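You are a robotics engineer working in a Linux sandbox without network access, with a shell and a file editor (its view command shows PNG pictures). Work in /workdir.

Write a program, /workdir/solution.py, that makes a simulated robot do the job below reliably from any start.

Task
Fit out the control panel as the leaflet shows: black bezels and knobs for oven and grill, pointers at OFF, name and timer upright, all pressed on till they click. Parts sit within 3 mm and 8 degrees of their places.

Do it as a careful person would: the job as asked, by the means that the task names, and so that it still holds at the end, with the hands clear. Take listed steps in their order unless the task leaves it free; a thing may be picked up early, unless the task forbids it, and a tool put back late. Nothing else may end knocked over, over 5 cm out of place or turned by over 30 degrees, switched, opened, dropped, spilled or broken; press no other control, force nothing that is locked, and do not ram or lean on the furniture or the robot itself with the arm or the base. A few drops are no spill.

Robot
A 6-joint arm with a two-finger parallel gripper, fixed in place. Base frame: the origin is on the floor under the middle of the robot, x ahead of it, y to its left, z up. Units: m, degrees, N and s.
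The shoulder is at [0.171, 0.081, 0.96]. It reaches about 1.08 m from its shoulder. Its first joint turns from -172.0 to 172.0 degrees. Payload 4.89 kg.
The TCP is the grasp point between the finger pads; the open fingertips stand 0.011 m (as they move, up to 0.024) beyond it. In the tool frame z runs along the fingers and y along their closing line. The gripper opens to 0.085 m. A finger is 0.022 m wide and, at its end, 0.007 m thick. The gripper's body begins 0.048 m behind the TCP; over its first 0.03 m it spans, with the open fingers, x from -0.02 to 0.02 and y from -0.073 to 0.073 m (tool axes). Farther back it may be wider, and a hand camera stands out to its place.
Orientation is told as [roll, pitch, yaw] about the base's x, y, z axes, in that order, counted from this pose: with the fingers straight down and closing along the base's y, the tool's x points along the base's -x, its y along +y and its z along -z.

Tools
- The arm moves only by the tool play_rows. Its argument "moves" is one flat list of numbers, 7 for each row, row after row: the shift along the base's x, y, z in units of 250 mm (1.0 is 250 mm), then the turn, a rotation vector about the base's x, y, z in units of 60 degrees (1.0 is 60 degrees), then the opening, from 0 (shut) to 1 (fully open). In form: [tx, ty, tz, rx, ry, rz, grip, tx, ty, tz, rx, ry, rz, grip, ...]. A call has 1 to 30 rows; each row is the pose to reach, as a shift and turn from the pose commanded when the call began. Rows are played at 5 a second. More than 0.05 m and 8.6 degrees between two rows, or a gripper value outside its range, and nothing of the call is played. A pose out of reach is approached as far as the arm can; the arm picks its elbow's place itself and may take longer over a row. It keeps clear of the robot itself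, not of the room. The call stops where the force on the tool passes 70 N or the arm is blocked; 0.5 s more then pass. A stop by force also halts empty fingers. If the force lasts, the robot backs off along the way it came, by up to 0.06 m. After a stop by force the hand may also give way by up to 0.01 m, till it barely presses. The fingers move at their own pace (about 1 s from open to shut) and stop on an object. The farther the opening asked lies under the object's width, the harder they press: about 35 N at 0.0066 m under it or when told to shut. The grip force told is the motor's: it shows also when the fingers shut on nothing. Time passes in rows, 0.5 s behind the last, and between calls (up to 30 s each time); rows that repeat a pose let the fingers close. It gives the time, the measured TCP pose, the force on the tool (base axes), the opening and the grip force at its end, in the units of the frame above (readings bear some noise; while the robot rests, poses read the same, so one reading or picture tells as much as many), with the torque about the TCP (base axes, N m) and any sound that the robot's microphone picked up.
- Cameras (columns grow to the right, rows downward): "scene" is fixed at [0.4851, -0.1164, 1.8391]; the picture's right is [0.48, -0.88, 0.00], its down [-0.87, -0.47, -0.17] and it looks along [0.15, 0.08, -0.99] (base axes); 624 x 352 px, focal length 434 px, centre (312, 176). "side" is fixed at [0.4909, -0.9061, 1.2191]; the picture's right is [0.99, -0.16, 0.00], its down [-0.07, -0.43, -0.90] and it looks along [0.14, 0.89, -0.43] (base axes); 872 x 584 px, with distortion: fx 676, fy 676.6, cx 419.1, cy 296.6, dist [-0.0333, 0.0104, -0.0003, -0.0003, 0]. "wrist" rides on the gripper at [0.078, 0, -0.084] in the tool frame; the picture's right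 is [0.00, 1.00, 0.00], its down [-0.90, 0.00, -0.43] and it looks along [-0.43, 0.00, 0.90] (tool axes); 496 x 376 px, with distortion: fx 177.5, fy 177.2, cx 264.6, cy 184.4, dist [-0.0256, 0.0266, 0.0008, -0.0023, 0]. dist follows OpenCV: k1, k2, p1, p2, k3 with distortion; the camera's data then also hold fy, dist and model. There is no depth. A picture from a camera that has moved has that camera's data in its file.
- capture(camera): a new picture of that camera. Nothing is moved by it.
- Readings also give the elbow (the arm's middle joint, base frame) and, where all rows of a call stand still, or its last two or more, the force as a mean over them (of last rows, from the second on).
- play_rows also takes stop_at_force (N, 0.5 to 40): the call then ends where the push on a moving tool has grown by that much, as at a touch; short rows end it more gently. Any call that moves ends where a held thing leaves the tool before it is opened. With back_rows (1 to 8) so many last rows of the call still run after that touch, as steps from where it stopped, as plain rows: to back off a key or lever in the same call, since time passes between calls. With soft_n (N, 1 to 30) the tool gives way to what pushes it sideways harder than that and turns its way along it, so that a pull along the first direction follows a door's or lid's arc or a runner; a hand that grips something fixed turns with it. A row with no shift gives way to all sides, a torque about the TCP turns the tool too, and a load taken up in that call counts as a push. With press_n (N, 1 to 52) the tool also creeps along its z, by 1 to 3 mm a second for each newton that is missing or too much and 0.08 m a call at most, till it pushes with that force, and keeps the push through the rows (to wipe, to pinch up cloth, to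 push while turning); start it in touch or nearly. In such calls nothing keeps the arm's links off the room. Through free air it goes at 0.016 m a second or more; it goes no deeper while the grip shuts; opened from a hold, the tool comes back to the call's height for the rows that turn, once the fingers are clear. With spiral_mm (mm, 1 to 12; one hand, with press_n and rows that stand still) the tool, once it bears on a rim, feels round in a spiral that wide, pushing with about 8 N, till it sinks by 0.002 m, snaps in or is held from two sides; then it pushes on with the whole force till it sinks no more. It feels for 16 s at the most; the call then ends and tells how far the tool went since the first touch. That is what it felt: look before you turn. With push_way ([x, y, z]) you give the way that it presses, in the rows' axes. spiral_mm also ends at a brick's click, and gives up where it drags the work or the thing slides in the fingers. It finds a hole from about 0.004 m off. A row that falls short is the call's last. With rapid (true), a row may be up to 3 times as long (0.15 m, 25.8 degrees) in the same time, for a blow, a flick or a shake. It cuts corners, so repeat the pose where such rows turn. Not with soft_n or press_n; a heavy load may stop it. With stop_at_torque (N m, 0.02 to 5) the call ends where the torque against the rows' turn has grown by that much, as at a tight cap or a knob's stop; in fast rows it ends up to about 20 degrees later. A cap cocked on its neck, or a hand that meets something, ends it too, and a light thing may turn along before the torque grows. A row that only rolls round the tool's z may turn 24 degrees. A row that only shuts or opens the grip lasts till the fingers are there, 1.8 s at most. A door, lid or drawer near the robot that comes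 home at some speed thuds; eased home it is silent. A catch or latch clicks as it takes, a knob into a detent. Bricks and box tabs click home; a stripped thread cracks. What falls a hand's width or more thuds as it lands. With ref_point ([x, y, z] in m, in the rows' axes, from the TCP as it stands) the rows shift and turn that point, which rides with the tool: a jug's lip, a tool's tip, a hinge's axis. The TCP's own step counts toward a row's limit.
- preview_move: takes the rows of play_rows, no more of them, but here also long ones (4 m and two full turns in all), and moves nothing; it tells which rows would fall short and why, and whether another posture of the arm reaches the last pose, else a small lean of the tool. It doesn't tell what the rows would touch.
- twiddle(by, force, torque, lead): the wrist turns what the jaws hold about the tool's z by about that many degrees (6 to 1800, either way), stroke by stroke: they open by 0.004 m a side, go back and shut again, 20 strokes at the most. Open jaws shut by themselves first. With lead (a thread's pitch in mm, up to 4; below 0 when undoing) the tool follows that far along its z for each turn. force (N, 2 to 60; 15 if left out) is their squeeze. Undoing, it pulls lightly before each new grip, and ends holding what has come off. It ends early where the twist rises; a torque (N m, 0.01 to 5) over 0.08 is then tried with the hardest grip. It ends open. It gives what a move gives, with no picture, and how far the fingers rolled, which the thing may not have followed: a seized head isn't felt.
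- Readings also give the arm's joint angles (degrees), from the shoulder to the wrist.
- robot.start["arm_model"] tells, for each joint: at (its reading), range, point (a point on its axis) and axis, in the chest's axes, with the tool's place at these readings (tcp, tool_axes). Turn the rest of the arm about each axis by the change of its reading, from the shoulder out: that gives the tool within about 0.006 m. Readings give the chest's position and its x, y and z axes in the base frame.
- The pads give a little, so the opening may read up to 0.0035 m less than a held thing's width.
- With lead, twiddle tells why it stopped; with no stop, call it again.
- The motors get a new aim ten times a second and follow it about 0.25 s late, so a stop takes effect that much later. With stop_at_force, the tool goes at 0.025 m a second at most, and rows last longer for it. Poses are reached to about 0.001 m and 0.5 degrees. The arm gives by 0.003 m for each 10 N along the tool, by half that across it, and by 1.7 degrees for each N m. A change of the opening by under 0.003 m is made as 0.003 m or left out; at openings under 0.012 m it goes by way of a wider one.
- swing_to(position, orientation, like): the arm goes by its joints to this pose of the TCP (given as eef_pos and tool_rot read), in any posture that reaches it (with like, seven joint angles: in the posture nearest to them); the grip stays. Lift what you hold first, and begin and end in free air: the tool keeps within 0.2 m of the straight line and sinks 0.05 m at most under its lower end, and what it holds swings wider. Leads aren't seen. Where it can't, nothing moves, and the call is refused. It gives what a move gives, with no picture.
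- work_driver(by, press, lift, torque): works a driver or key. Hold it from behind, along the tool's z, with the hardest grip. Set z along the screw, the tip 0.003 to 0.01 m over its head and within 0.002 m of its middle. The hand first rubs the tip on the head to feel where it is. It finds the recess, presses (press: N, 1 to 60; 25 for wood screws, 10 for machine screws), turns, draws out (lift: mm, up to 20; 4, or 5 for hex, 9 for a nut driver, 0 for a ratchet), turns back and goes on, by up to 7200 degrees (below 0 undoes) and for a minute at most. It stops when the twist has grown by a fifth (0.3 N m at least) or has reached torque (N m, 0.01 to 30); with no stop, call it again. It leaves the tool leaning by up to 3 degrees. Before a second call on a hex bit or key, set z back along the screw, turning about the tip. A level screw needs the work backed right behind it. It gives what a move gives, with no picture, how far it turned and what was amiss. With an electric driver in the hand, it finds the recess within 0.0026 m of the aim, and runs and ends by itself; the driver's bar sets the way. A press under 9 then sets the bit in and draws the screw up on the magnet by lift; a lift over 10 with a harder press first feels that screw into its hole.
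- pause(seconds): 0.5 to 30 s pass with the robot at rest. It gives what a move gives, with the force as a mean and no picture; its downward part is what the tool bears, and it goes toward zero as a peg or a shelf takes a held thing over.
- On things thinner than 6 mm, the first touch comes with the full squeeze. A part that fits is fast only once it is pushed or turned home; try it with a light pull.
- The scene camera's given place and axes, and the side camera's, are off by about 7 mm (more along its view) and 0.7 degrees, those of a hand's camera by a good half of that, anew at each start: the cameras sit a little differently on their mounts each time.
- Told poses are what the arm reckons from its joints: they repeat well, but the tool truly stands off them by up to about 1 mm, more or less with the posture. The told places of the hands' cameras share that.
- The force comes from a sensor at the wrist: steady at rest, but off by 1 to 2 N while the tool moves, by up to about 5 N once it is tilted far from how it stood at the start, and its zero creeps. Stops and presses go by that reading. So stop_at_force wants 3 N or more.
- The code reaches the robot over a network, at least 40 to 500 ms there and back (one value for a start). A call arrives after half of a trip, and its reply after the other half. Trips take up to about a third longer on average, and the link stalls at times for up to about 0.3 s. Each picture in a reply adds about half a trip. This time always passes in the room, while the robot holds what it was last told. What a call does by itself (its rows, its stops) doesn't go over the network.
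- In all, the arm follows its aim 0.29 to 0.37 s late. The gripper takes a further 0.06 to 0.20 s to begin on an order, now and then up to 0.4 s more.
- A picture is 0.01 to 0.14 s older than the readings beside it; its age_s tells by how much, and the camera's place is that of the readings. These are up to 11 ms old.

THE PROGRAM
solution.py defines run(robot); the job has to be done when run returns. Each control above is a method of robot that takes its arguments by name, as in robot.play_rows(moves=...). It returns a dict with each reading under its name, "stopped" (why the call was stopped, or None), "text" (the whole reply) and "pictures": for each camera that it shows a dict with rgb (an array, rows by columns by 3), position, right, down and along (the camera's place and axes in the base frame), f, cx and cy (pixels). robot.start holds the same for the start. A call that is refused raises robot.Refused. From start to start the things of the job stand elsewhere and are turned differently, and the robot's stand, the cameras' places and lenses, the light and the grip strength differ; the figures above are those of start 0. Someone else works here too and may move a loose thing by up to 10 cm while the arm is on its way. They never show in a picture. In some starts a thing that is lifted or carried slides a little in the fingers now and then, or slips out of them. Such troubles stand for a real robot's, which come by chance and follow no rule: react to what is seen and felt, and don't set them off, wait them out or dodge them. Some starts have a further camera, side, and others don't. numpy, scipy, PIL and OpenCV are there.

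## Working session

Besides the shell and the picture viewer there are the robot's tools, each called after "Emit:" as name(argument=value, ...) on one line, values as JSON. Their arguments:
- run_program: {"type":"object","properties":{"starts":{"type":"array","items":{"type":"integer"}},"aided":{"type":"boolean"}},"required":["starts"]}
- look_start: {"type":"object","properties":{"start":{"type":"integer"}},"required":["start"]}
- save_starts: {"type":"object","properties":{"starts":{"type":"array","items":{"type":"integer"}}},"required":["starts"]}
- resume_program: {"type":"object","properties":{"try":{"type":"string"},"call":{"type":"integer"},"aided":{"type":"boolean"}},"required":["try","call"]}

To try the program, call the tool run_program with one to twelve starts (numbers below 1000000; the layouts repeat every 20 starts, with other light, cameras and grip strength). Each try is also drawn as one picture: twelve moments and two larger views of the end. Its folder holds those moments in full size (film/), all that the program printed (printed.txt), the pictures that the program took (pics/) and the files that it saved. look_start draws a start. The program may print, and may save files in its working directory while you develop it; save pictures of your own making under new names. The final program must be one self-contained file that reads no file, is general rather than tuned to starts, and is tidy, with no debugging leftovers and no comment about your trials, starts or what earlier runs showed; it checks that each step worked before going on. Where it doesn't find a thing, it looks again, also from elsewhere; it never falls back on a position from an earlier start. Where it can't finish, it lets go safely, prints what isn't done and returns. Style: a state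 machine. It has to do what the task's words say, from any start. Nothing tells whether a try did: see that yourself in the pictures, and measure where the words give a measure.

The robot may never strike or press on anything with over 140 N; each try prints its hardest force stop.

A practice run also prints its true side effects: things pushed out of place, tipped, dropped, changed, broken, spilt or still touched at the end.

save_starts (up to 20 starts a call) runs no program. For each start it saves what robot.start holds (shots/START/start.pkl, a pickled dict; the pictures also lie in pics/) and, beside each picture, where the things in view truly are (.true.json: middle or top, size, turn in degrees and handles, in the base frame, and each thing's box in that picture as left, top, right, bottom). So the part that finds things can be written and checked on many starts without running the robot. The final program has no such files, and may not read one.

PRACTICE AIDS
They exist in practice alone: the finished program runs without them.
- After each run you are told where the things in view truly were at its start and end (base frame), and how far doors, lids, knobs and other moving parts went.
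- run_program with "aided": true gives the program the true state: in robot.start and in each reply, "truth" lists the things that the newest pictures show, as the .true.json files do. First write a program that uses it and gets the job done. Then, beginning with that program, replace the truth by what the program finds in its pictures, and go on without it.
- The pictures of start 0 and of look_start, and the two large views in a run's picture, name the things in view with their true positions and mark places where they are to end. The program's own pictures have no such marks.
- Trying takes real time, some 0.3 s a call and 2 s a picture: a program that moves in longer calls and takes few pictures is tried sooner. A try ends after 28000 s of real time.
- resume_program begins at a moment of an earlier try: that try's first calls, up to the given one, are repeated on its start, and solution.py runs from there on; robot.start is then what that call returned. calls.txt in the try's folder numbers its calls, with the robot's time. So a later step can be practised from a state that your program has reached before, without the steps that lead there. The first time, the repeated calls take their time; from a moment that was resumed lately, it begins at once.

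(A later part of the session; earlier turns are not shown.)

```bash
cd /workdir && cat src/60_grasps.py
```

```text
# ---------------------------------------------------------------- room for the hand

# Behind the fingers, in the tool frame: the camera, the plug opposite it and the gripper's body.
HAND_BACK = [np.array([(x, y, z) for x, z in ((87, -80), (99, -103), (74, -113), (62, -92)) for y in (-16, 16)]) * MM,
             block(22, 30, -115, -80, x=-41), lathed((38, -80), (45, -170), sides=8)]
WRIST_BALL = 0.065 * np.array([(0, 0, -1), (0.8, 0, -0.6), (-0.8, 0, -0.6), (0, 0.8, -0.6), (0, -0.8, -0.6)])
STEEPEST_LEAN = 60


def along_edges(solids, spacing):
    """Points along the edges of convex pieces."""
    points = np.vstack([np.linspace(start, end, math.ceil(np.linalg.norm(end - start) / spacing) + 1)
                        for solid in solids for start, end, *_ in Solid(solid).edges])
    return np.unique(points.round(5), axis=0)


@cache
def hand_probes(opening, width):
    """Points on the hand: the pads' corners shut to `width`; the fingers, open and shut; everything behind them."""
    solids, pads = hand_solids(opening), along_edges(hand_solids(width)[:2], 4 * MM)
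    tips, fingers = pads[pads[:, 2] > pads[:, 2].max() - MM], along_edges(solids[:4], 4 * MM)
    corners = tips[(np.abs(tips[:, 0]) > PAD_HALF_WIDTH - MM) & (np.abs(tips[:, 1]) < width / 2 + MM)]
    return corners, np.vstack([tips, fingers[fingers[:, 2] > -0.012]]), along_edges(solids[4:] + HAND_BACK, 0.025)


class Terrain:
    """The heights of everything on the table, grown sideways by each of MARGINS, and the tool poses that failed."""

    MARGINS = (1, 2, 4, 7)

    def __init__(self, panel, things, mishaps=()):
        grid = np.float32(plane_grid(panel @ pose_of((0, -0.08, 0)), 0.66, 0.34, MM))
        heights = ground_heights([thing for thing in things if thing[0] is not TABLE], grid)
        self.panel, self.mishaps, self.size = panel, mishaps, heights.shape
        self.to_cells = np.diag([1 / MM, 1 / MM, 1, 1]) @ inverse(flat_pose(*grid[0, 0, :2], 0, yaw_of(panel)))
        self.levels = [cv2.dilate(heights, cv2.getStructuringElement(cv2.MORPH_ELLIPSE, (2 * r + 1,) * 2)).ravel()
                       for r in self.MARGINS]
        self.surface = np.dstack([grid[::3, ::3, :2], heights[::3, ::3]]).astype(float)

    def room(self, poses, points, levels):
        """For each level and pose: by how much the lowest of these points, riding with the pose, clears it."""
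        rows, columns = self.size
        found = [np.zeros((len(levels), 0))]
        for first in range(0, len(poses), 2000):
            matrices = np.float32(self.to_cells @ poses[first:first + 2000])
            x, y, z = np.moveaxis(matrices[:, :3, :3] @ np.float32(points.T) + matrices[:, :3, 3:], 1, 0)
            cells = np.clip(y + 0.5, 0, rows - 1).astype(np.int32) * columns + np.clip(x + 0.5, 0, columns - 1).astype(np.int32)
            found.append([(z - self.levels[level].take(cells)).min(1) for level in levels])
        return np.hstack(found)

    def free_spots(self, near, radius, count):
        """Middles of open, level patches on the trays or the table, well away from its front edge."""
        x, y, _ = np.moveaxis(apply(inverse(self.panel), self.surface), -1, 0)
        on_felt = np.abs(self.surface[..., 2] - TRAY_TOP) < 0.5 * MM
        on_table = (self.surface[..., 2] < TABLE_TOP + 0.5 * MM) & (np.abs(x) < 0.53) & (np.abs(y + 0.12) < 0.15)
        room = sum(cv2.distanceTransform(np.uint8(mask), cv2.DIST_L2, 5) for mask in (on_felt, on_table)) * 3 * MM
        far = np.linalg.norm((self.surface - SHOULDER)[..., :2], axis=-1) - 0.75
        merit = np.minimum(room, radius + 0.03) + 0.015 * on_felt - 0.04 * np.linalg.norm(self.surface - near, axis=-1)
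        merit = np.where(room > radius + 6 * MM, merit - 0.2 * np.maximum(far, 0), -np.inf)
        spots = []
        while len(spots) < count and merit.max() > -np.inf:
            spots.append(self.surface[np.unravel_index(merit.argmax(), merit.shape)])
            merit[np.linalg.norm(self.surface - spots[-1], axis=-1) < 0.1] = -np.inf
        return spots


def backing(tools):
    """The steepest direction in which the open hand leaves what is between its pads."""
    closing = tools[..., :3, 1]
    return unit(UP - closing * closing[..., 2:])


def hand_costs(terrain, tools, width, openings):
    """What it costs to have the hand at each pose round a thing this wide (inf if it can't be there),
    for each of some openings."""
    costs = np.full((len(openings), len(tools)), np.inf)
    live = np.flatnonzero(-tools[:, 2, 2] > math.cos(math.radians(STEEPEST_LEAN)))
    live = live[terrain.room(tools[live], hand_probes(width, width)[0], [0])[0] > 0.5 * MM]
    live = live[reachable(tools[live], 20) & reachable(shifted(tools[live], 0.05 * UP), 14)]
    live = live[terrain.room(pose_of(posture(tools[live])[2].reshape(-1, 3)), WRIST_BALL, [3]).reshape(-1, 3).min(1) > 0.01]
    for costs_here, opening in zip(costs, openings):
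        _, fingers, back = hand_probes(opening, width)
        room = terrain.room(tools[live], fingers, range(4))
        some, room = live[room[0] > 0.5 * MM], room[:, room[0] > 0.5 * MM]
        here = tools[some]
        behind = terrain.room(here, back, [3])[0]
        slanted = np.abs(here[:, 2, 1]) > 0.1
        on_the_way = terrain.room(shifted(here[slanted], 0.02 * backing(here[slanted])), fingers, [1])[0]
        behind[slanted] = np.where(on_the_way > MM, behind[slanted], 0)
        cost = (0.5 * MM > room[1:]).T @ (0.9, 0.4, 0.1) + 0.2 * (room[0] < 1.2 * MM) + 0.5 * (behind < 0.012)
        cost += (np.arccos(np.minimum(-here[:, 2, 2], 1)) / 0.9) ** 2 + 3 * here[:, 2, 1] ** 2
        cost += 0.04 * np.abs(posture(here)[0][:, 3])
        for mishap in terrain.mishaps:
            alike = (here[:, :3, 2] @ mishap[:3, 2] > 0.98) & (np.abs(here[:, :3, 1] @ mishap[:3, 1]) > 0.95)
            cost += 0.6 * alike * (np.linalg.norm((here - mishap)[:, :3, 3], axis=1) < 0.02)
        costs_here[some] = np.where(behind > 4 * MM, cost, np.inf)
    return costs


# ---------------------------------------------------------------- grasps and plans

GOOD_ENOUGH, REGRASP_COST = 4.5, 1.0


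@cache
def grasps_for(kind, pinch):
    """Tool poses in the part's frame that take it by a pinch, and how poor a hold each of them gives."""
    low, high, width = np.array(pinch.low) * MM, np.array(pinch.high) * MM, pinch.width * MM
    counts = np.minimum(np.round((high - low) / (0.5 * MM)), 24).astype(int) + 1
    patch = np.stack(np.meshgrid(*map(np.linspace, low, high, counts)), -1).reshape(-1, 3)
    centre, reach = (low + high) / 2, max(10.5 * MM, np.linalg.norm(high - low) / 4)
    x, z = (a.reshape(-1, 1) for a in np.meshgrid(np.linspace(-reach, reach, 7), np.arange(-7, 15, 1.25) * MM))
    poses, costs = [], []
    for side in (1, -1):
        for angle in np.arange(0, 360, 15 if pinch.rough else 7.5):
            rotation = turn(pinch.axis, angle) @ frame_along(side * pinch.axis)[:, [1, 2, 0]]
            touch, skin = (patch - centre) @ rotation, (kind.edge_points[0] - centre) @ rotation
            bite = np.minimum(PAD_HALF_WIDTH - np.abs(touch[:, 0] - x), z - touch[:, 2])
            held = bite > 0.7 * MM
            count = np.maximum(held.sum(1, keepdims=True), 1)
            middle = held @ touch / count
            spread = np.sqrt(12 * np.maximum(held @ touch ** 2 / count - middle ** 2, 0).sum(1))
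            lever = np.linalg.norm((middle - (kind.middle - centre) @ rotation)[:, ::2], axis=1)
            wider = np.abs(skin[:, 1]) > width / 2 + (0.02 if pinch.rough else 1.2 * MM)
            in_the_way = np.where(wider, (np.abs(skin[:, 0] - x) < 0.012) & (skin[:, 2] < z + MM),
                                  (np.abs(skin[:, 0] - x) < 0.022) & (skin[:, 2] < z - 0.036))
            good = (spread > 2.5 * MM) & (bite.max(1) > 2.5 * MM) & ~in_the_way.any(1)
            offsets = np.column_stack([x, 0 * x, z - fingertip(width)])[good]
            poses.append(pose_of(centre + offsets @ rotation.T, rotation))
            costs.append(3 * MM / spread[good] + 4 * MM / bite.max(1)[good] + 40 * lever[good] + pinch.handicap)
    return np.concatenate(poses), np.concatenate(costs)


def variants(kind, pose):
    """The poses in which a part is as good as in this one."""
    if kind.twins:
        return np.array([pose @ twin for twin in kind.twins if twin[2, 2] > 0 and (twin[0, 0] > 0 or not kind.lettering)])
    return spun_level(pose) @ np.array([flat_pose(0, 0, 0, spin) for spin in range(0, 360, 15)])


@dataclass
class Stop:
    """Where the part is at one end of a move, and how wide the fingers open there."""

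    pose: np.ndarray
    opening: float
    seated: bool = False


class Station:
    """A place where a part may be taken or left, and for each of its kind's grasps the cheapest way to be there."""

    SLACKS, SLACK_COSTS = np.array([12, 8, 5]) * MM, np.array([0, 0.15, 0.5])

    def __init__(self, terrain, kind, poses, extra_costs=0.0, seated=False):
        self.poses, self.seated = poses, seated
        costs, choices, openings = [], [], []
        for pinch in kind.pinches:
            grasps, width = grasps_for(kind, pinch)[0], pinch.width * MM
            options = np.minimum(width + self.SLACKS, FULL_OPENING)
            steep = -poses[:, 2, :3] @ grasps[:, :3, 2].T > math.cos(math.radians(STEEPEST_LEAN))
            which, grasp = np.nonzero(steep & (not (seated and pinch.rough)))
            cost = np.full((len(options), len(poses), len(grasps)), np.inf, np.float32)
            cost[:, which, grasp] = hand_costs(terrain, poses[which] @ grasps[grasp], width, options)
            cost = (cost + self.SLACK_COSTS[:, None, None] + np.reshape(extra_costs, (-1, 1))).reshape(-1, len(grasps))
            option, choice = np.divmod(cost.argmin(0), len(poses))
            costs.append(cost.min(0)), choices.append(choice), openings.append(options[option])
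        self.costs, self.choices, self.openings = map(np.concatenate, (costs, choices, openings))

    def stop(self, grasp):
        return Stop(self.poses[self.choices[grasp]], self.openings[grasp], self.seated)


@dataclass
class Plan:
    """One move of a part: to its seat, or to a rest from which it gets there."""

    pinch: Pinch
    number: int
    grasp: np.ndarray
    start: Stop
    goal: Stop
    cost: float

    @property
    def tool(self):
        return self.start.pose @ self.grasp


def rest_stations(terrain, kind, near):
    stations = []
    for spot in terrain.free_spots(near, kind.radius, 2):
        for up in unit(np.array(kind.rests[:None if kind.twins or kind is BUTTON else 1], float)):
            poses = shifted(np.array([kind.resting(turn(UP, yaw) @ frame_along(up).T)[0] for yaw in range(0, 360, 30)]), spot)
            spins = not kind.twins and abs(up[2]) == 1
            stations += [Station(terrain, kind, group) for group in ([poses] if spins else poses[:, None])]
    return stations


def plan_move(terrain, part, seat, direct=True):
    """The first move of the cheapest way to get a part to its seat, or None."""
    kind = part.kind
    pinches = [pinch for pinch in kind.pinches for _ in grasps_for(kind, pinch)[1]]
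    grasps, holds = (np.concatenate(column) for column in zip(*(grasps_for(kind, pinch) for pinch in kind.pinches)))
    start = Station(terrain, kind, variants(kind, part.pose))
    seats, rises = variants(kind, seat), np.array([0, 2, 4, 5.5]) * MM
    stations = [Station(terrain, kind, np.concatenate([shifted(seats, rise * UP) for rise in rises]),
                        np.repeat(rises / MM * 0.15, len(seats)), seated=True)]
    totals = [stations[0].costs + holds]
    if not direct or (start.costs + totals[0]).min() > GOOD_ENOUGH:
        stations += rest_stations(terrain, kind, part.middle)
        for _ in range(2):
            onward = np.min(totals, 0)
            totals[1:] = [rest.costs + holds + REGRASP_COST + (rest.costs + onward).min() for rest in stations[1:]]
    totals = np.array(totals) + start.costs
    totals[0] += 0 if direct else np.inf
    goal, grasp = np.unravel_index(totals.argmin(), totals.shape)
    if np.isinf(totals[goal, grasp]):
        return None
    return Plan(pinches[grasp], grasp, grasps[grasp], start.stop(grasp), stations[goal].stop(grasp), totals[goal, grasp])


def plan_rest(terrain, kind, plan, near):
    """Where to put down a part that is in the hand; where it came from, if there is no better place."""
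    stations = [station for station in rest_stations(terrain, kind, near) if station.costs[plan.number] < np.inf]
    if not stations:
        return plan.start
    return min(stations, key=lambda station: station.costs[plan.number]).stop(plan.number)


def plan_press(terrain, kind, seat):
    """The tool pose in which the fingertips lie on a part in its seat, and their opening."""
    top, options = apply(seat, kind.corners[:, 2].max() * UP), []
    for lean in sorted(range(-45, 50, 5), key=abs):
        for yaw in range(0, 360, 90):
            opening = kind.press_openings[yaw % 180 == 0] * MM
            rotation = seat[:3, :3] @ turn(UP, yaw) @ TOOL_DOWN @ turn(Y, lean)
            tip = (-PAD_HALF_WIDTH * np.sign(round(rotation[2, 0], 3)), 0, fingertip(opening))
            tool = pose_of(top - rotation @ tip, rotation)
            cost = hand_costs(terrain, shifted(tool, 2 * MM * UP)[None], opening, [opening])[0, 0]
            options.append((cost, not reachable(tool), tool, opening))
    return min(options, key=lambda option: option[:2])[2:]
```

```bash
cd /workdir && cat src/00_head.py src/10_arm.py src/70_bench.py
```

```text
"""Fit out a cooker's control panel: button, timer, lamps and name, then bezels and frame, then knobs.

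The hand camera is calibrated on the panel's print, every part is located in 6 degrees of freedom
by fitting its model to several pictures, and a planner picks collision-free grasps, setting a part
down in between where it has to be turned over.  Lengths are in metres, angles in degrees unless named.
"""
import math
from dataclasses import dataclass, replace
from enum import Enum
from functools import cache, cached_property

import cv2
import numpy as np
from scipy.optimize import least_squares
from scipy.spatial import ConvexHull
from scipy.spatial.transform import Rotation

cv2.setNumThreads(1)

MM = 0.001
UP = np.array([0.0, 0.0, 1.0])
TABLE_TOP, TRAY_TOP, PANEL_TOP = 0.740, 0.752, 0.778


# ---------------------------------------------------------------- poses (4 x 4 matrices)

def turn(axis, degrees):
    return Rotation.from_rotvec(unit(np.asarray(axis, float)) * math.radians(degrees)).as_matrix()


def pose_of(position=(0, 0, 0), rotation=np.eye(3)):
    position, rotation = np.asarray(position, float), np.asarray(rotation, float)
    pose = np.zeros(np.broadcast_shapes(position.shape[:-1], rotation.shape[:-2]) + (4, 4))
    pose[..., :3, :3], pose[..., :3, 3], pose[..., 3, 3] = rotation, position, 1
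    return pose


def flat_pose(x, y, z, yaw):
    return pose_of((x, y, z), turn(UP, yaw))


def shifted(pose, by):
    pose = pose.copy()
    pose[..., :3, 3] += by
    return pose


def inverse(pose):
    back = np.swapaxes(pose[..., :3, :3], -1, -2)
    return pose_of(-(back @ pose[..., :3, 3:])[..., 0], back)


def apply(pose, points):
    """Points (n x 3) moved by one pose, or by each of a stack of poses."""
    points = np.asarray(points, float)
    if pose.ndim == 2:
        return points @ pose[:3, :3].T + pose[:3, 3]
    return points @ np.swapaxes(pose[:, :3, :3], 1, 2) + pose[:, None, :3, 3]


def unit(vectors):
    return vectors / np.maximum(np.linalg.norm(vectors, axis=-1, keepdims=True), 1e-12)


def angle_between(a, b):
    return math.degrees(math.acos(float(np.clip(unit(a) @ unit(b), -1, 1))))


def yaw_of(pose):
    return math.degrees(math.atan2(pose[1, 0], pose[0, 0]))


def gap(a, b):
    """Distance and angle between two poses."""
    angle = Rotation.from_matrix(a[:3, :3].T @ b[:3, :3]).magnitude()
    return float(np.linalg.norm(a[:3, 3] - b[:3, 3])), math.degrees(angle)


# ---------------------------------------------------------------- arm and hand

TOOL_DOWN = np.diag([-1.0, 1.0, -1.0])
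SHOULDER = np.array([0.06, 0.0, 0.96])
UPPER_ARM, FOREARM, SIDE_OFFSET, WRIST_LINK, TOOL_LENGTH = 0.425, 0.392, 0.134, 0.100, 0.242
FULL_OPENING, PAD_HALF_WIDTH, PAD_LENGTH, PAD_THICKNESS = 0.085, 0.011, 0.0375, 0.0075
CAMERA_IN_TOOL = np.array([0.078, 0.0, -0.084])


def fingertip(opening):
    """How far the fingertips stand beyond the TCP."""
    return np.sqrt(0.0575 ** 2 - (opening / 2 - 0.0057) ** 2) - 0.033


def hand_solids(opening):
    """Corner points of the convex pieces of the hand, in the tool frame; the two pads come first."""
    y, z = opening / 2, float(fingertip(opening))
    swing = math.atan2(y - 0.0057, z + 0.033) - 0.70
    ky = 0.0306 + 0.0315 * math.cos(swing) + 0.0038 * math.sin(swing)
    kz = -0.0835 - 0.0315 * math.sin(swing) - 0.0038 * math.cos(swing)
    outlines = [
        (PAD_HALF_WIDTH, [(y, z), (y + PAD_THICKNESS, z), (y + PAD_THICKNESS, z - PAD_LENGTH), (y, z - PAD_LENGTH)]),
        (0.008, [(y + 0.0075, z - 0.006), (y + 0.013, z - 0.007), (y + 0.015, z - 0.036), (y + 0.0075, z - 0.038)]),
        (0.0195, [(y + 0.001, z - 0.041), (y + 0.006, z - 0.038), (y + 0.014, z - 0.041), (y + 0.014, z - 0.049),
                  (0.019, -0.081), (0.007, -0.081), (0.007, -0.074)]),
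        (0.0145, [(y + 0.008, z - 0.038), (y + 0.030, z - 0.045), (y + 0.032, z - 0.052), (ky + 0.007, kz + 0.002),
                  (ky, kz - 0.007), (ky - 0.012, kz), (y + 0.012, z - 0.052)])]
    solids = [np.array([(sx * half, side * a, b) for sx in (-1, 1) for a, b in outline])
              for half, outline in outlines for side in (-1, 1)]
    palm = [(0.020, -0.047), (0.043, -0.080), (0.037, -0.095)]
    return solids + [np.array([(sx * 0.012, side * a, b) for sx in (-1, 1) for side in (-1, 1) for a, b in palm])]


def posture(tool):
    """Inverse kinematics of one or many tool poses: the wrist's angles (radians), elbow bend, wrist points."""
    along, across = tool[..., :3, 2], tool[..., :3, 0]
    wrist = tool[..., :3, 3] - TOOL_LENGTH * along - SHOULDER
    radius = np.maximum(np.hypot(wrist[..., 0], wrist[..., 1]), SIDE_OFFSET)
    heading = np.arctan2(wrist[..., 1], wrist[..., 0]) - np.arcsin(SIDE_OFFSET / radius)
    ahead = np.stack([np.cos(heading), np.sin(heading), 0 * heading], -1)
    left = np.cross(UP, ahead)
    pitch = np.arctan2(-(along * ahead).sum(-1), -along[..., 2])
    link = ahead * np.cos(pitch)[..., None] - UP * np.sin(pitch)[..., None]
    roll = np.arctan2((np.cross(across, link) * along).sum(-1), -(across * link).sum(-1))
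    forearm_end = wrist - WRIST_LINK * link - SIDE_OFFSET * left
    bend = ((forearm_end ** 2).sum(-1) - UPPER_ARM ** 2 - FOREARM ** 2) / (2 * UPPER_ARM * FOREARM)
    angles = np.stack([heading, pitch, np.arcsin(np.clip((along * left).sum(-1), -1, 1)), roll], -1)
    joints = np.stack([wrist, forearm_end + SIDE_OFFSET * left, forearm_end], -2) + SHOULDER
    return angles, np.degrees(np.arccos(np.clip(bend, -1, 1))), joints


def orientation(angles):
    """The tool's rotation for the wrist angles that posture() gives."""
    return Rotation.from_euler("ZYX", angles[..., :3]).as_matrix() @ TOOL_DOWN @ \
        Rotation.from_rotvec(angles[..., 3:] * UP).as_matrix()


def reachable(tool, least_bend=18):
    angles, bend, _ = posture(tool)
    return (bend > least_bend) & (bend < 145) & (np.abs(angles[..., 3]) < math.radians(168))


def leaning_pose(point, offset, yaw, least_bend=28):
    """The tool pose that has its point `offset` at `point`, leaning outward no more than the reach asks."""
    sideways = np.cross(np.asarray(point) - SHOULDER, UP)
    for lean in range(0, 50, 2):
        rotation = turn(sideways, lean) @ turn(UP, yaw) @ TOOL_DOWN
        tool = pose_of(point - rotation @ offset, rotation)
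        if reachable(tool, least_bend):
            return tool
    return None


def straight_path(start, goal, step):
    """Poses along a straight line, the wrist turning the way that keeps it within its range."""
    first, last = posture(start)[0], posture(goal)[0]
    count = max(1, math.ceil(gap(start, goal)[0] / step))
    while True:
        share = np.linspace(0, 1, count + 1)[:, None]
        poses = pose_of(start[:3, 3] + share * (goal[:3, 3] - start[:3, 3]), orientation(first + share * (last - first)))
        if max(gap(a, b)[1] for a, b in zip(poses, poses[1:])) < 8:
            return list(poses[1:])
        count += 1


class Arm:
    """Moves the tool to absolute poses and keeps the newest readings."""

    def __init__(self, robot):
        self.robot, self.grip, self.clicks = robot, FULL_OPENING, 0
        self.read(robot.start)

    def read(self, reply):
        rotation = Rotation.from_euler("xyz", reply["tool_rot"], degrees=True).as_matrix() @ TOOL_DOWN
        self.tool, self.opening = pose_of(reply["eef_pos"], rotation), reply["gripper_width"]
        self.clicks += sum(line.startswith("heard") and ("snap" in line or "click" in line)
                           for line in reply["text"].splitlines())

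    def play(self, poses, **options):
        """One call of play_rows through these poses; True if it ran to its end."""
        moves = []
        for pose in poses:
            twist = Rotation.from_matrix(pose[:3, :3] @ self.tool[:3, :3].T).as_rotvec(degrees=True)
            moves += [*((pose[:3, 3] - self.tool[:3, 3]) / 0.25), *(twist / 60), self.grip / FULL_OPENING]
        reply = self.robot.play_rows(moves=[float(value) for value in moves], **options)
        self.read(reply)
        dev_call(self, poses, options, reply)  # DEV
        return not reply["stopped"]

    def move(self, *goals, step=0.044, **options):
        """Go straight from pose to pose; False if something stopped the move."""
        poses = [self.tool]
        for goal in goals:
            if goal is goals[-1] or gap(poses[-1], goal) > (2 * MM, 0):
                poses += straight_path(poses[-1], goal, step)
        return all(self.play(poses[first:first + 30], **options) for first in range(1, len(poses), 30))

    def feel_to(self, goal, force, step=5 * MM):
        """Go slowly toward a pose; False if a touch ended the move."""
        return self.move(goal, step=step, stop_at_force=force)

    def push_down(self, force, **options):
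        self.play([self.tool] * 6, press_n=force, push_way=[0, 0, -1], **options)

    def move_fingers(self, opening):
        self.grip = opening
        self.play([self.tool])


# ---------------------------------------------------------------- what is known of the table

@dataclass(eq=False)
class Seat:
    """The place of a part in the panel's frame (mm), the leaflet's step that fills it, and how far that has got."""

    step: int
    kind: Kind
    place: tuple
    tries: int = 0
    clicked: bool = False
    filled: bool = False
    inspected: bool = False
    in_doubt: bool = False

    def __str__(self):
        return f"{self.kind.name} at {self.place[0]:.0f} mm along the panel"


def leaflet_order():
    """The seats in the order of the leaflet's steps; oven and grill are the two on the right."""
    dials = [((x, SPINDLE_ROW / MM), x > 100) for x in SPINDLES[::-1] / MM]
    return [Seat(2, BUTTON, (*BUTTON_HOLE, 0)), Seat(2, TIMER, (*TIMER_POCKET, -12)), Seat(2, RED_LAMP, (260, 50, 0)),
            Seat(2, ORANGE_LAMP, (190, 50, 0)), Seat(2, NAME, (-120, 50, 0)),
            *[Seat(3, BLACK_BEZEL if black else BRASS_BEZEL, (*spindle, 0)) for spindle, black in dials],
            Seat(3, FRAME, (*TIMER_POCKET, 0)),
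            *[Seat(4, BLACK_KNOB if black else BRASS_KNOB, (*spindle, 9)) for spindle, black in dials]]


class Bench:
    """The pictures taken so far, and the fixtures and parts found in them."""

    def __init__(self):
        self.seats, self.loose, self.views, self.trays, self.mishaps = leaflet_order(), [], [], [], []
        self.mount, self.panel, self.felt = np.eye(4), None, None

    def seat_pose(self, seat):
        return self.panel @ pose_of(np.array(seat.place) * MM)

    def seat_for(self, kind):
        return next(seat for seat in self.seats if seat.kind is kind and not seat.filled)

    def ready(self, seat):
        """Whether what goes under this seat's part is in place."""
        return all(other.filled for other in self.seats if other.place[:2] == seat.place[:2] and other.step < seat.step)

    @property
    def fixtures(self):
        """The table, the panel with what is fitted to it, the leaflet and the trays, as (shape, pose)."""
        front = min([pose[0, 3] for _, pose in self.trays], default=self.panel[0, 3] - 0.2) - 0.115
        return [(TABLE, pose_of((front, self.panel[1, 3], TABLE_TOP))), (PANEL, self.panel), (LEAFLET, self.panel),
                *self.trays, *[(seat.kind, self.seat_pose(seat)) for seat in self.seats if seat.filled]]

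    def others(self, part):
        return [other for other in self.loose if other is not part]

    def things(self, without=None):
        return self.fixtures + shapes_of(self.others(without))

    def terrain(self, without=None):
        return Terrain(self.panel, self.things(without), self.mishaps)

    @property
    def wanted(self):
        return [kind for kind in KINDS if any(seat.kind is kind and not seat.filled for seat in self.seats)]

    def take_stock(self, first):
        """Calibrate the camera and find the panel, the trays and the parts in the views from `first` on."""
        if not self.trays:
            views = self.views[first:]
            panel, sightings = fit_panel(views, self.panel, (0.03, 0.008, 0.004), self.mount)
            trays = find_trays(views, panel) if sightings >= 20 else []
            if len(trays) < 2:
                return False
            self.panel, self.trays, self.felt = panel, trays, felt_colour(views, trays)
        self.loose = []
        self.add_finds(first, self.panel @ pose_of((0.02, -0.13, TABLE_TOP - PANEL_TOP)), 0.58, 0.22)
        return True

    def add_finds(self, first, centre, half_x, half_y):
        grid = plane_grid(centre, half_x, half_y, 2 * MM)
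        found = find_parts(self.views[first:], grid, self.wanted, self.fixtures, self.loose, self.felt)
        self.loose += [replace(part, first_view=first) for part in found]

    def refit(self, part, views, **options):
        """The part as these views show it near its known pose; None if too few of them see that place."""
        views = best_views(views, part.middle, self.fixtures)
        if len(views) < 2:
            return None
        closeup = Closeup(views, part.middle, part.kind.radius + 0.012, self.things(part), self.felt)
        return fitted(closeup, part.kind, [part.pose], **options)

    def still_there(self, part, views):
        again = self.refit(part, views)
        if again: dev_note("still", part.kind.name, again.colour, again.edges, differ(part.kind, again.pose, part.pose) / MM)  # DEV
        return again is None or again.convincing and differ(part.kind, again.pose, part.pose) < 5 * MM

    def review(self, first, spot, reach):
        """Bring the parts round a spot up to date with the views from `first` on."""
        self.loose = [part for part in self.loose
                      if np.linalg.norm((part.middle - spot)[:2]) > reach or self.still_there(part, self.views[first:])]
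        self.add_finds(first, pose_of((*spot[:2], TABLE_TOP)), reach, reach)

    def examine(self, part):
        """The part as all views of it show it, in place of what was known; None if they show none."""
        seen = identify(self.views[part.first_view:], part.middle, self.wanted, self.fixtures, self.others(part),
                        self.felt, guess=part)
        self.loose.remove(part)
        if seen:
            self.loose.append(replace(seen, first_view=part.first_view, failures=part.failures))
        return seen and self.loose[-1]

    def inspect(self, seat, views):
        """Put a filled seat in doubt unless these views show its part within 3 mm and 8 degrees of its place."""
        seat.filled, seat.inspected, pose = False, True, self.seat_pose(seat)
        seen = self.refit(Part(seat.kind, pose), views, freedom=np.eye(6)[[0, 1, 5] if seat.kind.twins else [0, 1]])
        if seen: dev_note("inspected", seat, seen.colour, seen.edges, gap(seen.pose, pose)[0] / MM, gap(seen.pose, pose)[1])  # DEV
        seat.filled = bool(seen and seen.edges > 0.3 and np.less(gap(seen.pose, pose), (3 * MM, 8)).all())
        seat.in_doubt = not seat.filled
```

```bash
cd /workdir && cat src/42_parts.py src/45_fixtures.py dev_hooks.py t23.py dev.py
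```

```text
# ---------------------------------------------------------------- the parts
# A part's frame is that of the panel once it is fitted: z out of the panel, y toward OFF and the top of its print.

X, Y, Z = np.eye(3)
FACE_UP, FACE_DOWN = (0, 0, 1), (0, 0, -1)
ON_SIDES, ON_ENDS = [(0, 1, 0), (0, -1, 0)], [(1, 0, 0), (-1, 0, 0)]
LEANING = [(0, 0.6, 1), (0.6, 0, 1), (0, -0.6, 1), (-0.6, 0, 1)]


def half_turns(height):
    """The moves that leave a box as it was whose centre is at this height (mm)."""
    centre = UP * height * MM
    rotations = [np.eye(3)] + [turn(axis, 180) for axis in np.eye(3)]
    return [pose_of(centre - rotation @ centre, rotation) for rotation in rotations]


@dataclass(eq=False)
class Pinch:
    """A way to hold a part: the axis along which the jaws close, the width between them, and two corners
    of the patch, midway between the jaws, on which they may bear (all in mm)."""

    axis: np.ndarray
    width: float
    low: tuple
    high: tuple
    handicap: float = 0.0
    rough: bool = False  # the part may swivel in it, so it only serves to move the part into the open


def round_pinches(cap_width, cap_top, stem_width, top):
    """Pinches for a cap on a stem: across the cap, across the stem, and askew or end to end as it lies."""
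    askew = [Pinch(turn(Y, angle) @ X, cap_width + 3, (0, -2, 5), (0, 2, 5), 3, True) for angle in (-50, -25, 25, 50)]
    return [Pinch(X, cap_width, (0, 0, 0), (0, 0, cap_top)), Pinch(X, stem_width, (0, 0, -8), (0, 0, -1), 0.5),
            Pinch(Z, top + 10, (-2, -2, top / 2 - 5), (2, 2, top / 2 - 5), 2, True), *askew]


@dataclass(eq=False)
class Kind(Shape):
    """One kind of part.  Ways of lying are given as the direction in its frame that points up."""

    name: str
    solids: list
    pinches: list
    rests: list                     # the ways in which it lies still on level ground
    other_ups: list                 # further ways of lying that are looked for
    twins: list = None              # moves that leave its body as it was; None for any turn about its z
    hole: Solid = None
    lettering: tuple = ()           # lines on its face: text, left, right, bottom, top (mm), 1 if light, -1 if dark
    press_openings: tuple = (0, 0)  # of the fingers that press it home, with the jaws along x and along y
    clicks: bool = True
    loose = True

    def resting(self, rotation):
        """Poses with this rotation and the middle over the origin, on the plane z = 0 or with the stem sunk in it."""
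        x, y, _ = -rotation @ self.middle
        standing = -(self.corners @ rotation[2]).min()
        sunk = rotation[2, 2] > 0.999 and standing > MM
        return [pose_of((x, y, z), rotation) for z in ([standing, 0] if sunk else [standing])]

    @cached_property
    def lying(self):
        """Rough poses for all ways of lying."""
        ups = []
        for up in unit(np.array(self.rests + self.other_ups, float)):
            if all(twin[:3, :3] @ up @ other < 0.98 for other in ups for twin in self.twins or [np.eye(4)]):
                ups.append(up)
        return np.array([pose for up in ups for yaw in range(0, 1 if not self.twins and abs(up[2]) == 1 else 360, 24)
                         for pose in self.resting(turn(UP, yaw) @ frame_along(up).T)])


def lamp_kind(name, colour):
    return Kind(name, [Solid(lathed((8, 0), (8, 4)), BRASS),
                       Solid(lathed((7, 4), (7, 10), (5.2, 11.5), (2, 12.5)), colour),
                       Solid(lathed((2.8, -10), (4, -8), (4, 0)), BLACK)],
                round_pinches(15.5, 10, 8, 12.5), rests=[ON_SIDES[0], (0, 1, -0.17)], other_ups=[FACE_UP])


def bezel_kind(name, colour):
    return Kind(name, [Solid(lathed((27, 0), (27, 7), (25, 9), sides=36), colour)],
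                [Pinch(X, 54, (0, 0, 0), (0, 0, 7))], rests=[FACE_UP], other_ups=[(0, 0.4, 1), ON_SIDES[0]],
                hole=Solid(lathed((11, -0.05), (11, 9.05))), press_openings=(30, 30), clicks=False)


def knob_kind(name, colour, stripe):
    bar = [(side * (x - inset), y - math.copysign(inset, y), z) for z, inset in ((14, 0), (28, 0.7))
           for x, y in ((6.5, -17), (6.5, 9), (2.6, 21.2)) for side in (-1, 1)]
    return Kind(name, [Solid(lathed((19.5, 0), (19.5, 3.5)), colour),
                       Solid(lathed((18, 3.5), (18, 12), (16.5, 14)), colour), Solid(np.array(bar) * MM, colour),
                       Solid(block(3, 19, 27.9, 28.1, y=9.5), stripe)],
                [Pinch(X, 13, (0, -15, 15), (0, 9, 28)),
                 *[Pinch(turn(Z, angle) @ X, 38, (0, 0, 0), (0, 0, 12), 1.5) for angle in (0, -28, 28, -55, 55)]],
                rests=[FACE_UP], other_ups=[*LEANING, FACE_DOWN, (1, 0, -1), (-1, 0, -1)], twins=[np.eye(4)])


BUTTON = Kind("button", [Solid(lathed((11, 0), (11, 4)), BRASS),
                         Solid(lathed((10, 4), (10, 10.5), (7, 13), (3, 14)), WHITE),
                         Solid(lathed((4, -10), (5, -8), (5, 0)), BLACK)],
              round_pinches(21.5, 10.5, 10, 14), rests=[ON_SIDES[0], FACE_UP, FACE_DOWN], other_ups=[])
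TIMER = Kind("timer", [Solid(block(56, 30, 0, 22, bevel=1.3), BLACK)],
             [Pinch(Y, 30, (-28, 0, 0), (28, 0, 22)), Pinch(X, 56, (0, -15, 0), (0, 15, 22), 0.2),
              Pinch(Z, 22, (-28, -15, 11), (28, 15, 11), 0.2)],
             rests=[FACE_UP, FACE_DOWN, *ON_SIDES, *ON_ENDS], other_ups=LEANING, twins=half_turns(11),
             lettering=(("12:00", -19, 19, -3, 8.5, 1), ("TIMER", -9.5, 9.5, -10.5, -5.5, 1)), clicks=False)
NAME = Kind("name plate", [Solid(block(80, 20, 0, 8, bevel=0.7), BRASS),
                           *[Solid(lathed((2.5, -10), (2.5, 0), x=x, sides=12), BRASS) for x in (-30, 30)]],
            [Pinch(Y, 20, (-40, 0, 0), (40, 0, 8)), Pinch(X, 80, (0, -10, 0), (0, 10, 8)),
             Pinch(Z, 8, (-25, -10, 4), (25, 10, 4), 0.5)],
            rests=[FACE_UP, FACE_DOWN, *ON_SIDES], other_ups=LEANING, twins=half_turns(4),
            lettering=(("ELDERVANE", -32.5, 32, -3.2, 4.2, -1),))
FRAME = Kind("timer frame", [Solid(block(69, 43, 0, 11), BRASS)],
             [Pinch(Y, 43, (-34, 0, 0), (34, 0, 11)), Pinch(X, 69, (0, -21, 0), (0, 21, 11), 0.1)],
             rests=[FACE_UP], other_ups=[LEANING[0], ON_SIDES[0]], twins=half_turns(5.5),
             hole=Solid(block(57, 31, -0.05, 11.05)), press_openings=(57, 31))
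RED_LAMP, ORANGE_LAMP = lamp_kind("red lamp", RED), lamp_kind("orange lamp", ORANGE)
BLACK_BEZEL, BRASS_BEZEL = bezel_kind("black bezel", BLACK), bezel_kind("brass bezel", BRASS)
BLACK_KNOB, BRASS_KNOB = knob_kind("black knob", BLACK, WHITE), knob_kind("brass knob", BRASS, BLACK)
KINDS = [BUTTON, TIMER, RED_LAMP, ORANGE_LAMP, NAME, BLACK_BEZEL, BRASS_BEZEL, FRAME, BLACK_KNOB, BRASS_KNOB]


# ---------------------------------------------------------------- fixtures

TRAY_SIZE, FELT_SIZE = (0.416, 0.156), (0.410, 0.150)
RACK_ROW, RACK_HEIGHT = 39 * MM, 12 * MM


def tray_shape(rack_x, rack_length, rack_width, holes):
    return Shape(Solid(block(*np.divide(TRAY_SIZE, MM), -12, -0.2), WOOD),
                 Solid(block(*np.divide(FELT_SIZE, MM), -0.2, 0), FELT),
                 Solid(block(rack_length, rack_width, 0, RACK_HEIGHT / MM, rack_x, RACK_ROW / MM), WOOD),
                 *[Solid(lathed((r, 11), (r, 12.1), x=x, y=RACK_ROW / MM, sides=8), BLACK) for x, r in holes])


TABLE = Shape(Solid(block(800, 1600, -20, 0, x=400), WOOD))
LEFT_TRAY = tray_shape(84, 208, 24, [(0, 6.5), (84, 5.5), (168, 5.5)])
RIGHT_TRAY = tray_shape(168, 74, 17, [(138, 4), (198, 4)])
PANEL = Shape(Solid(block(*np.divide(PANEL_SIZE, MM), -8, 0), ENAMEL), Solid(block(586, 128, -38, -8), WOOD),
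              *[Solid(lathed((r, 0), (r, top), x=x, y=SPINDLE_ROW / MM, sides=12))
                for x in SPINDLES / MM for r, top in ((10.5, 5), (4.2, 22))],
              *[Solid(lathed((r, -1), (r, top), x=x, y=y, sides=12), colour) for x, y, r, top, colour in (
                  (190, 50, 13, 0.1, ORANGE), (260, 50, 13, 0.1, RED), (190, 50, 7, 0.2, BLACK), (260, 50, 7, 0.2, BLACK),
                  (*BUTTON_HOLE, 6.5, 0.1, WHITE), (-150, 50, 4, 0.1, BLACK), (-90, 50, 4, 0.1, BLACK))],
              Solid(block(60, 34, -1, 0.1, *TIMER_POCKET)),
              *[Solid(block(2 * a + 2, 2 * b + 2, -1, 0.1, x, y)) for x, y, a, b in np.vstack([PRINT, LONG_PRINT]) / MM])
# The room behind the panel in which the leaflet leans.
LEAFLET = Shape(Solid(np.array([(x, y, z) for x in (-330, 330) for y, z in ((76, -38), (216, 262), (400, -38))]) * MM))


def render(things, eye, rays):
    """Distance along each ray of a grid to the nearest of some (shape, pose), and the material met."""
    distance, material = np.full(rays.shape[:2], 99, np.float32), np.full(rays.shape[:2], KNOWN, np.uint8)
    basis = np.linalg.inv(np.column_stack([rays[0, 1] - rays[0, 0], rays[1, 0] - rays[0, 0], rays[0, 0]]))
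    for shape, pose in things:
        for solid in shape.solids:
            corners = (apply(pose, solid.points) - eye) @ basis.T
            pixels = corners[:, :2] / np.maximum(corners[:, 2:], 1e-3)
            low, high = np.clip([pixels.min(0), pixels.max(0) + 2], 0, distance.shape[::-1]).astype(int)
            if corners[:, 2].max() > 0 and (low < high).all():
                window = np.s_[low[1]:high[1], low[0]:high[0]]
                reach, met = shape.cast(apply(inverse(pose), eye), rays[window] @ pose[:3, :3], [solid])
                nearer = reach < distance[window]
                distance[window][nearer] = reach[nearer]
                material[window][nearer] = KNOWN if shape.loose else met[nearer]
    return distance, material


def greenness(r, g, b):
    return np.minimum(g - r + 0.03, g - b - 0.01) / 0.03


def felt_colour(views, trays):
    """The colour in which the felt shows, which tells the brightness and cast of the hand's camera."""
    samples = [view.sample(plane_grid(pose, 0.2, 0.07, 0.005)) for view in views for _, pose in trays]
    colours = np.vstack([colours[seen] for colours, seen in samples]).astype(np.float32)
    return np.median(colours[greenness(*colours.T / (colours.sum(1) + 1)) > 0.5], axis=0)


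def find_trays(views, panel):
    """The two trays as (shape, pose), or as many of them as show."""
    trays = []
    for shape, side in ((LEFT_TRAY, -1), (RIGHT_TRAY, 1)):
        grid = plane_grid(flat_pose(*apply(panel, (side * 0.25, -0.22, 0))[:2], TRAY_TOP, 0), 0.24, 0.36, 4 * MM)
        yaws = yaw_of(panel) + np.arange(-30, 31, 1.5)
        pose, score = find_rectangle(colour_evidence(views, grid, greenness), grid, FELT_SIZE, yaws, 0.025)
        if score > 0.35:
            grid = plane_grid(pose_of(pose[:3, 3]), 0.2, 0.24, MM)
            yaws = yaw_of(pose) + np.arange(-1.5, 1.6, 0.25)
            pose, _ = find_rectangle(colour_evidence(views, grid, greenness), grid, FELT_SIZE, yaws, 7 * MM)
            trays.append((shape, pose))
    return trays


import time, pickle, resource
_T = dict(t=0, n=0, k=0)
def _f(x):
    if isinstance(x, (np.ndarray, list, tuple)): return '(' + ' '.join(_f(v) for v in x) + ')'
    if isinstance(x, (float, np.floating)): return f'{x:.2f}' if abs(x) < 1 else f'{x:.1f}'
    return str(x)
_LOG = []
def dev_note(*a):
    open('log.txt', 'a').write('    ' + ' '.join(_f(x) for x in a) + '\n')
def dev_call(arm, poses, options, reply):
    _T['t'] = reply['time_s']; _T['n'] += 1
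    heard = [l for l in reply['text'].splitlines() if l.startswith('heard')]
    dev_note('call', len(poses), {k: v for k, v in options.items() if k != 'push_way'} or '', 'err', (arm.tool[:3, 3] - poses[-1][:3, 3]) / MM, gap(arm.tool, poses[-1])[1], 'F', reply['force'], 'w', arm.opening / MM, str(reply['stopped'] or '')[:150], *heard)
    if 'spiral_mm' in options: dev_note(reply['text'][:400].replace('\n', ' | '))
def dev_state(job):
    s = f"{_T['t']:.0f}s cpu{time.process_time():.0f} {job.state.name} {job.seat or ''}"
    if job.state is State.GRASP:
        pl = job.plan; g = pl.goal.pose @ pl.grasp
        s += f" pinch{job.part.kind.pinches.index(pl.pinch)} cost{pl.cost:.1f} lean{angle_between(pl.tool[:3,2],-UP):.0f}>{angle_between(g[:3,2],-UP):.0f} open{pl.start.opening*1000:.0f} " + (f"rise{(pl.goal.pose[2,3]-job.bench.seat_pose(job.seat)[2,3])*1000:.1f}" if pl.goal.seated else 'REST')
    if job.state in (State.INSPECT, State.LOOK): s += f" rss{resource.getrusage(0).ru_maxrss//1024}"
    open('log.txt', 'a').write(s + '\n')
    if job.state in (State.SEARCH, State.SURVEY, State.GIVE_BACK, State.LEAVE): print(s.replace(' mm along the panel', ''))
    if job.state is State.CHOOSE and not _T.get('dumped') == job.surveys:
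        _T['dumped'] = job.surveys
        for q in job.bench.loose: dev_note('found', q.kind.name, q.middle * 1000, angle_between(q.pose[:3, 2], UP), q.colour, q.edges, q.level, q.legible)
def _draw(cu, items, zoom=3):
    im = cv2.resize(np.clip(cu.colours, 0, 255).astype(np.uint8), None, fx=zoom, fy=zoom, interpolation=cv2.INTER_CUBIC)
    for shape, pose, col in items:
        a = shape.seen_from(pose, cu.eyes); pts = shape.aspects[0][a] @ pose[:3, :3].T + pose[:3, 3]
        px, _, ok = cu.locate(cu.matrices, pts)
        for p in px[ok]:
            x, y = np.round((p + 0.5) * zoom - 0.5).astype(int); im[max(y, 0):y + 2, max(x, 0):x + 2] = col
    return np.hstack(np.split(im, len(cu.eyes)))
def _save(name, im):
    _T['k'] += 1; n = f"d{_T['k']:03d}_{name.replace(' ', '_')}.png"; cv2.imwrite(n, np.ascontiguousarray(im[..., ::-1])); return n
def _truth(view, q):
    best = None
    for t in (view.truth.get('things', []) if isinstance(view.truth, dict) else view.truth or []):
        d = np.array(t['centre']) - q.middle
        if q.kind.name.split()[0] in t['name'] and q.kind.name.split()[-1] in t['name'] and (best is None or np.linalg.norm(d) < np.linalg.norm(best[0])): best = (d, t)
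    if best and np.linalg.norm(best[0]) < 0.03:
        return ['TRUE d', best[0] / MM, 'tool', best[0] @ view.tool[:3, :3] / MM, 'tilt', best[1]['tilt'], 'yaw', best[1]['yaw'], 'exp yaw', yaw_of(q.pose)]
    return []
def dev_part(job, q):
    b = job.bench
    cu = Closeup(best_views(b.views[q.first_view:], q.middle, b.fixtures), q.middle, q.kind.radius + 0.012, b.things(q), b.felt)
    dev_note('part', q.kind.name, q.middle * 1000, 'tilt', angle_between(q.pose[:3, 2], UP), 'yaw', yaw_of(q.pose), q.colour, q.edges, q.level, q.legible, _save('look_' + q.kind.name, _draw(cu, [(q.kind, q.pose, (0, 255, 255))], 2)), *_truth(b.views[-1], q))
_HAND = []
def dev_hand(job):
    view = job.picture(keep=False); kind = job.part.kind; expected = job.arm.tool @ inverse(job.plan.grasp)
    cu = Closeup([view], apply(expected, kind.middle), kind.radius + 0.015, job.bench.things(), job.bench.felt, 0.6 * MM)
    n = _save('hand_' + kind.name, _draw(cu, [(kind, expected, (255, 0, 255))]))
    dev_note('hand', kind.name, *[float(x[0]) for x in cu.match(kind, expected[None])[:2]], n, *_truth(view, Part(kind, expected)))
    pickle.dump((kind.name, expected, job.plan.goal.seated, [s.filled for s in job.bench.seats], {k: v for k, v in view.__dict__.items() if k != 'cover'}), open(n[:-3] + 'pkl', 'wb'))
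def run(robot):
    job = Job(robot)
    try:
        job.run()
    finally:
        b = job.bench
        pickle.dump(dict(panel=b.panel, mount=b.mount, trays=[p for _, p in b.trays], felt=b.felt), open('bench.pkl', 'wb'))
        with open('views.pkl', 'wb') as f:
            for w in b.views: pickle.dump({k: v for k, v in w.__dict__.items() if k != 'cover'}, f)
    print('undone', [str(s) for s in b.seats if not s.filled], 'tries', [s.tries for s in b.seats], 'rss', resource.getrusage(0).ru_maxrss // 1024)
from dev import *
b=load_bench('runs/010_start49'); V=b.views; b.views=V[:30]; b.take_stock(0); b.views=V
pickle.dump([(q.kind.name,q.pose) for q in b.loose],open('v/l49.pkl','wb'))
print(b.panel[:3,3],yaw_of(b.panel),[(p[:3,3],yaw_of(p)) for _,p in b.trays])
for q in b.loose:
    if q.kind in (BUTTON,ORANGE_LAMP):
        t=b.terrain(q); st=Station(t,q.kind,variants(q.kind,q.pose)); n=np.cumsum([0]+[len(grasps_for(q.kind,p)[1]) for p in q.kind.pinches])
        print(q.kind.name,apply(inverse(b.panel),q.middle)/MM,[(int(np.isfinite(st.costs[a:c]).sum()),round(float(st.costs[a:c].min()),1)) for a,c in zip(n,n[1:])], t.free_spots(q.middle,q.kind.radius,2))
save('a',mosaic(V[:42],b.panel,TABLE_TOP+0.008,0.0003,(-0.33,0.0),(-0.2,-0.03)))
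import glob, pickle, json, sys, time
import numpy as np, cv2
_src=''.join(open(f).read() for f in sorted(glob.glob('/workdir/src/[0-9]*.py')))
open('/workdir/v/_all.py','w').write(_src)
exec(compile(_src,'/workdir/v/_all.py','exec'))
def truth(s): return json.load(open(f'/workdir/shots/{s%20}/pics/000_scene.true.json'))['things']
def survey(s):
    d=glob.glob(f'/workdir/runs/00[78]_start{20+s}')[0]
    panel,out=pickle.load(open(d+'/out.pkl','rb'))
    mount=np.eye(4)
    views=[View(p,t,o,mount) for tag,p,t,o in out]
    for v,o in zip(views,out): v.tag=o[0]
    return panel,views,mount
def save(name,rgb): cv2.imwrite(f'/workdir/v/{name}.png',np.ascontiguousarray(rgb[...,::-1]))
def calibrated(s):
    panel,views,mount=survey(s)
    p,m=pickle.load(open('/workdir/v/cal.pkl','rb'))[s]
    mount[:]=m
    return p,views,mount
def mosaic(views,panel,z,step=0.0006,u=(-0.52,0.56),v=(-0.36,0.1),power=8):
    c=panel@pose_of(((u[0]+u[1])/2,(v[0]+v[1])/2,z-PANEL_TOP))
    g=plane_grid(c,(u[1]-u[0])/2,(v[1]-v[0])/2,step)
    best=np.zeros(g.shape[:2]); img=np.zeros(g.shape,np.uint8)
    for vw in views:
        col,seen=vw.sample(g)
        w=(-unit(g-vw.camera[:3,3])[...,2])*seen
        m=w>best; img[m]=col[m]; best[m]=w[m]
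    return img[::-1]
def draw(cu,items,zoom=3):
    im=cv2.resize(np.clip(cu.colours,0,255).astype(np.uint8),None,fx=zoom,fy=zoom,interpolation=cv2.INTER_CUBIC)
    for shape,pose in items:
        a=shape.seen_from(pose,cu.eyes); pts=shape.aspects[0][a]@pose[:3,:3].T+pose[:3,3]
        px,_,ok=cu.locate(cu.matrices,pts)
        for p in px[ok]:
            x,y=np.round((p+0.5)*zoom-0.5).astype(int); im[max(y,0):y+1+(zoom>2),max(x,0):x+1+(zoom>2)]=(0,255,255)
    return np.hstack(np.split(im,len(cu.eyes)))
def stack(rows):
    w=max(r.shape[1] for r in rows)
    return np.vstack([np.pad(r,((0,0),(0,w-r.shape[1]),(0,0))) for r in rows])
def fixtures(s,p):
    tr=pickle.load(open('/workdir/v/trays.pkl','rb'))[s]
    return [(TABLE,pose_of((min(tr[0][0,3],tr[1][0,3])-0.115,p[1,3],TABLE_TOP))),(PANEL,p),(LEFT_TRAY,tr[0]),(RIGHT_TRAY,tr[1]),(LEAFLET,p)]
COUNT={k:1 for k in KINDS}; COUNT.update({BLACK_BEZEL:2,BLACK_KNOB:2,BRASS_BEZEL:5,BRASS_KNOB:5})
BYNAME={k.name:k for k in KINDS}
def load_parts(s): return [Part(BYNAME[n],*r) for n,*r in pickle.load(open(f'/workdir/v/parts{s}.pkl','rb'))]
def gallery(items,nv=3,zoom=3,radius=None,cols=3,name='a'):
    cells=[]; cache={}
    for s,q in items:
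        if s not in cache:
            p,views,m=calibrated(s); cache={s:(p,views[1:],fixtures(s,p))}
        p,views,fx=cache[s]
        cu=Closeup(best_views(views,q.middle,fx,nv),q.middle,radius or q.kind.radius*1.5,fx,None)
        im=draw(cu,[(q.kind,q.pose)],zoom).copy(); im=np.pad(im,((0,0),(0,cu.size*zoom*nv-im.shape[1]+4),(0,0)))
        cv2.putText(im,f'{s} {q.kind.name} c{q.colour:.2f} e{q.edges:.2f} t{angle_between(q.pose[:3,2],UP):.0f} z{(q.middle[2]-.74)*1000:.1f} {"L"*q.level}{"?"*(not q.legible)}',(2,12),0,0.42,(255,255,255)); cells.append(im)
    while len(cells)%cols: cells.append(0*cells[0])
    save(name,np.vstack([np.hstack(cells[i:i+cols]) for i in range(0,len(cells),cols)]))
def load_bench(d):
    o=pickle.load(open(d+'/bench.pkl','rb')); b=Bench(); b.panel,b.mount,b.felt=o['panel'],o['mount'],o['felt']
    b.trays=list(zip((LEFT_TRAY,RIGHT_TRAY),o['trays']))
    if 'views' not in o:
        o['views']=[]; f=open(d+'/views.pkl','rb')
        while f.peek(1): o['views'].append(pickle.load(f))
    for w in o['views']:
        v=View.__new__(View); v.__dict__.update(w); v.cover=None; v.mount=b.mount; b.views.append(v)
    return b
def dev_note(*a): pass
```

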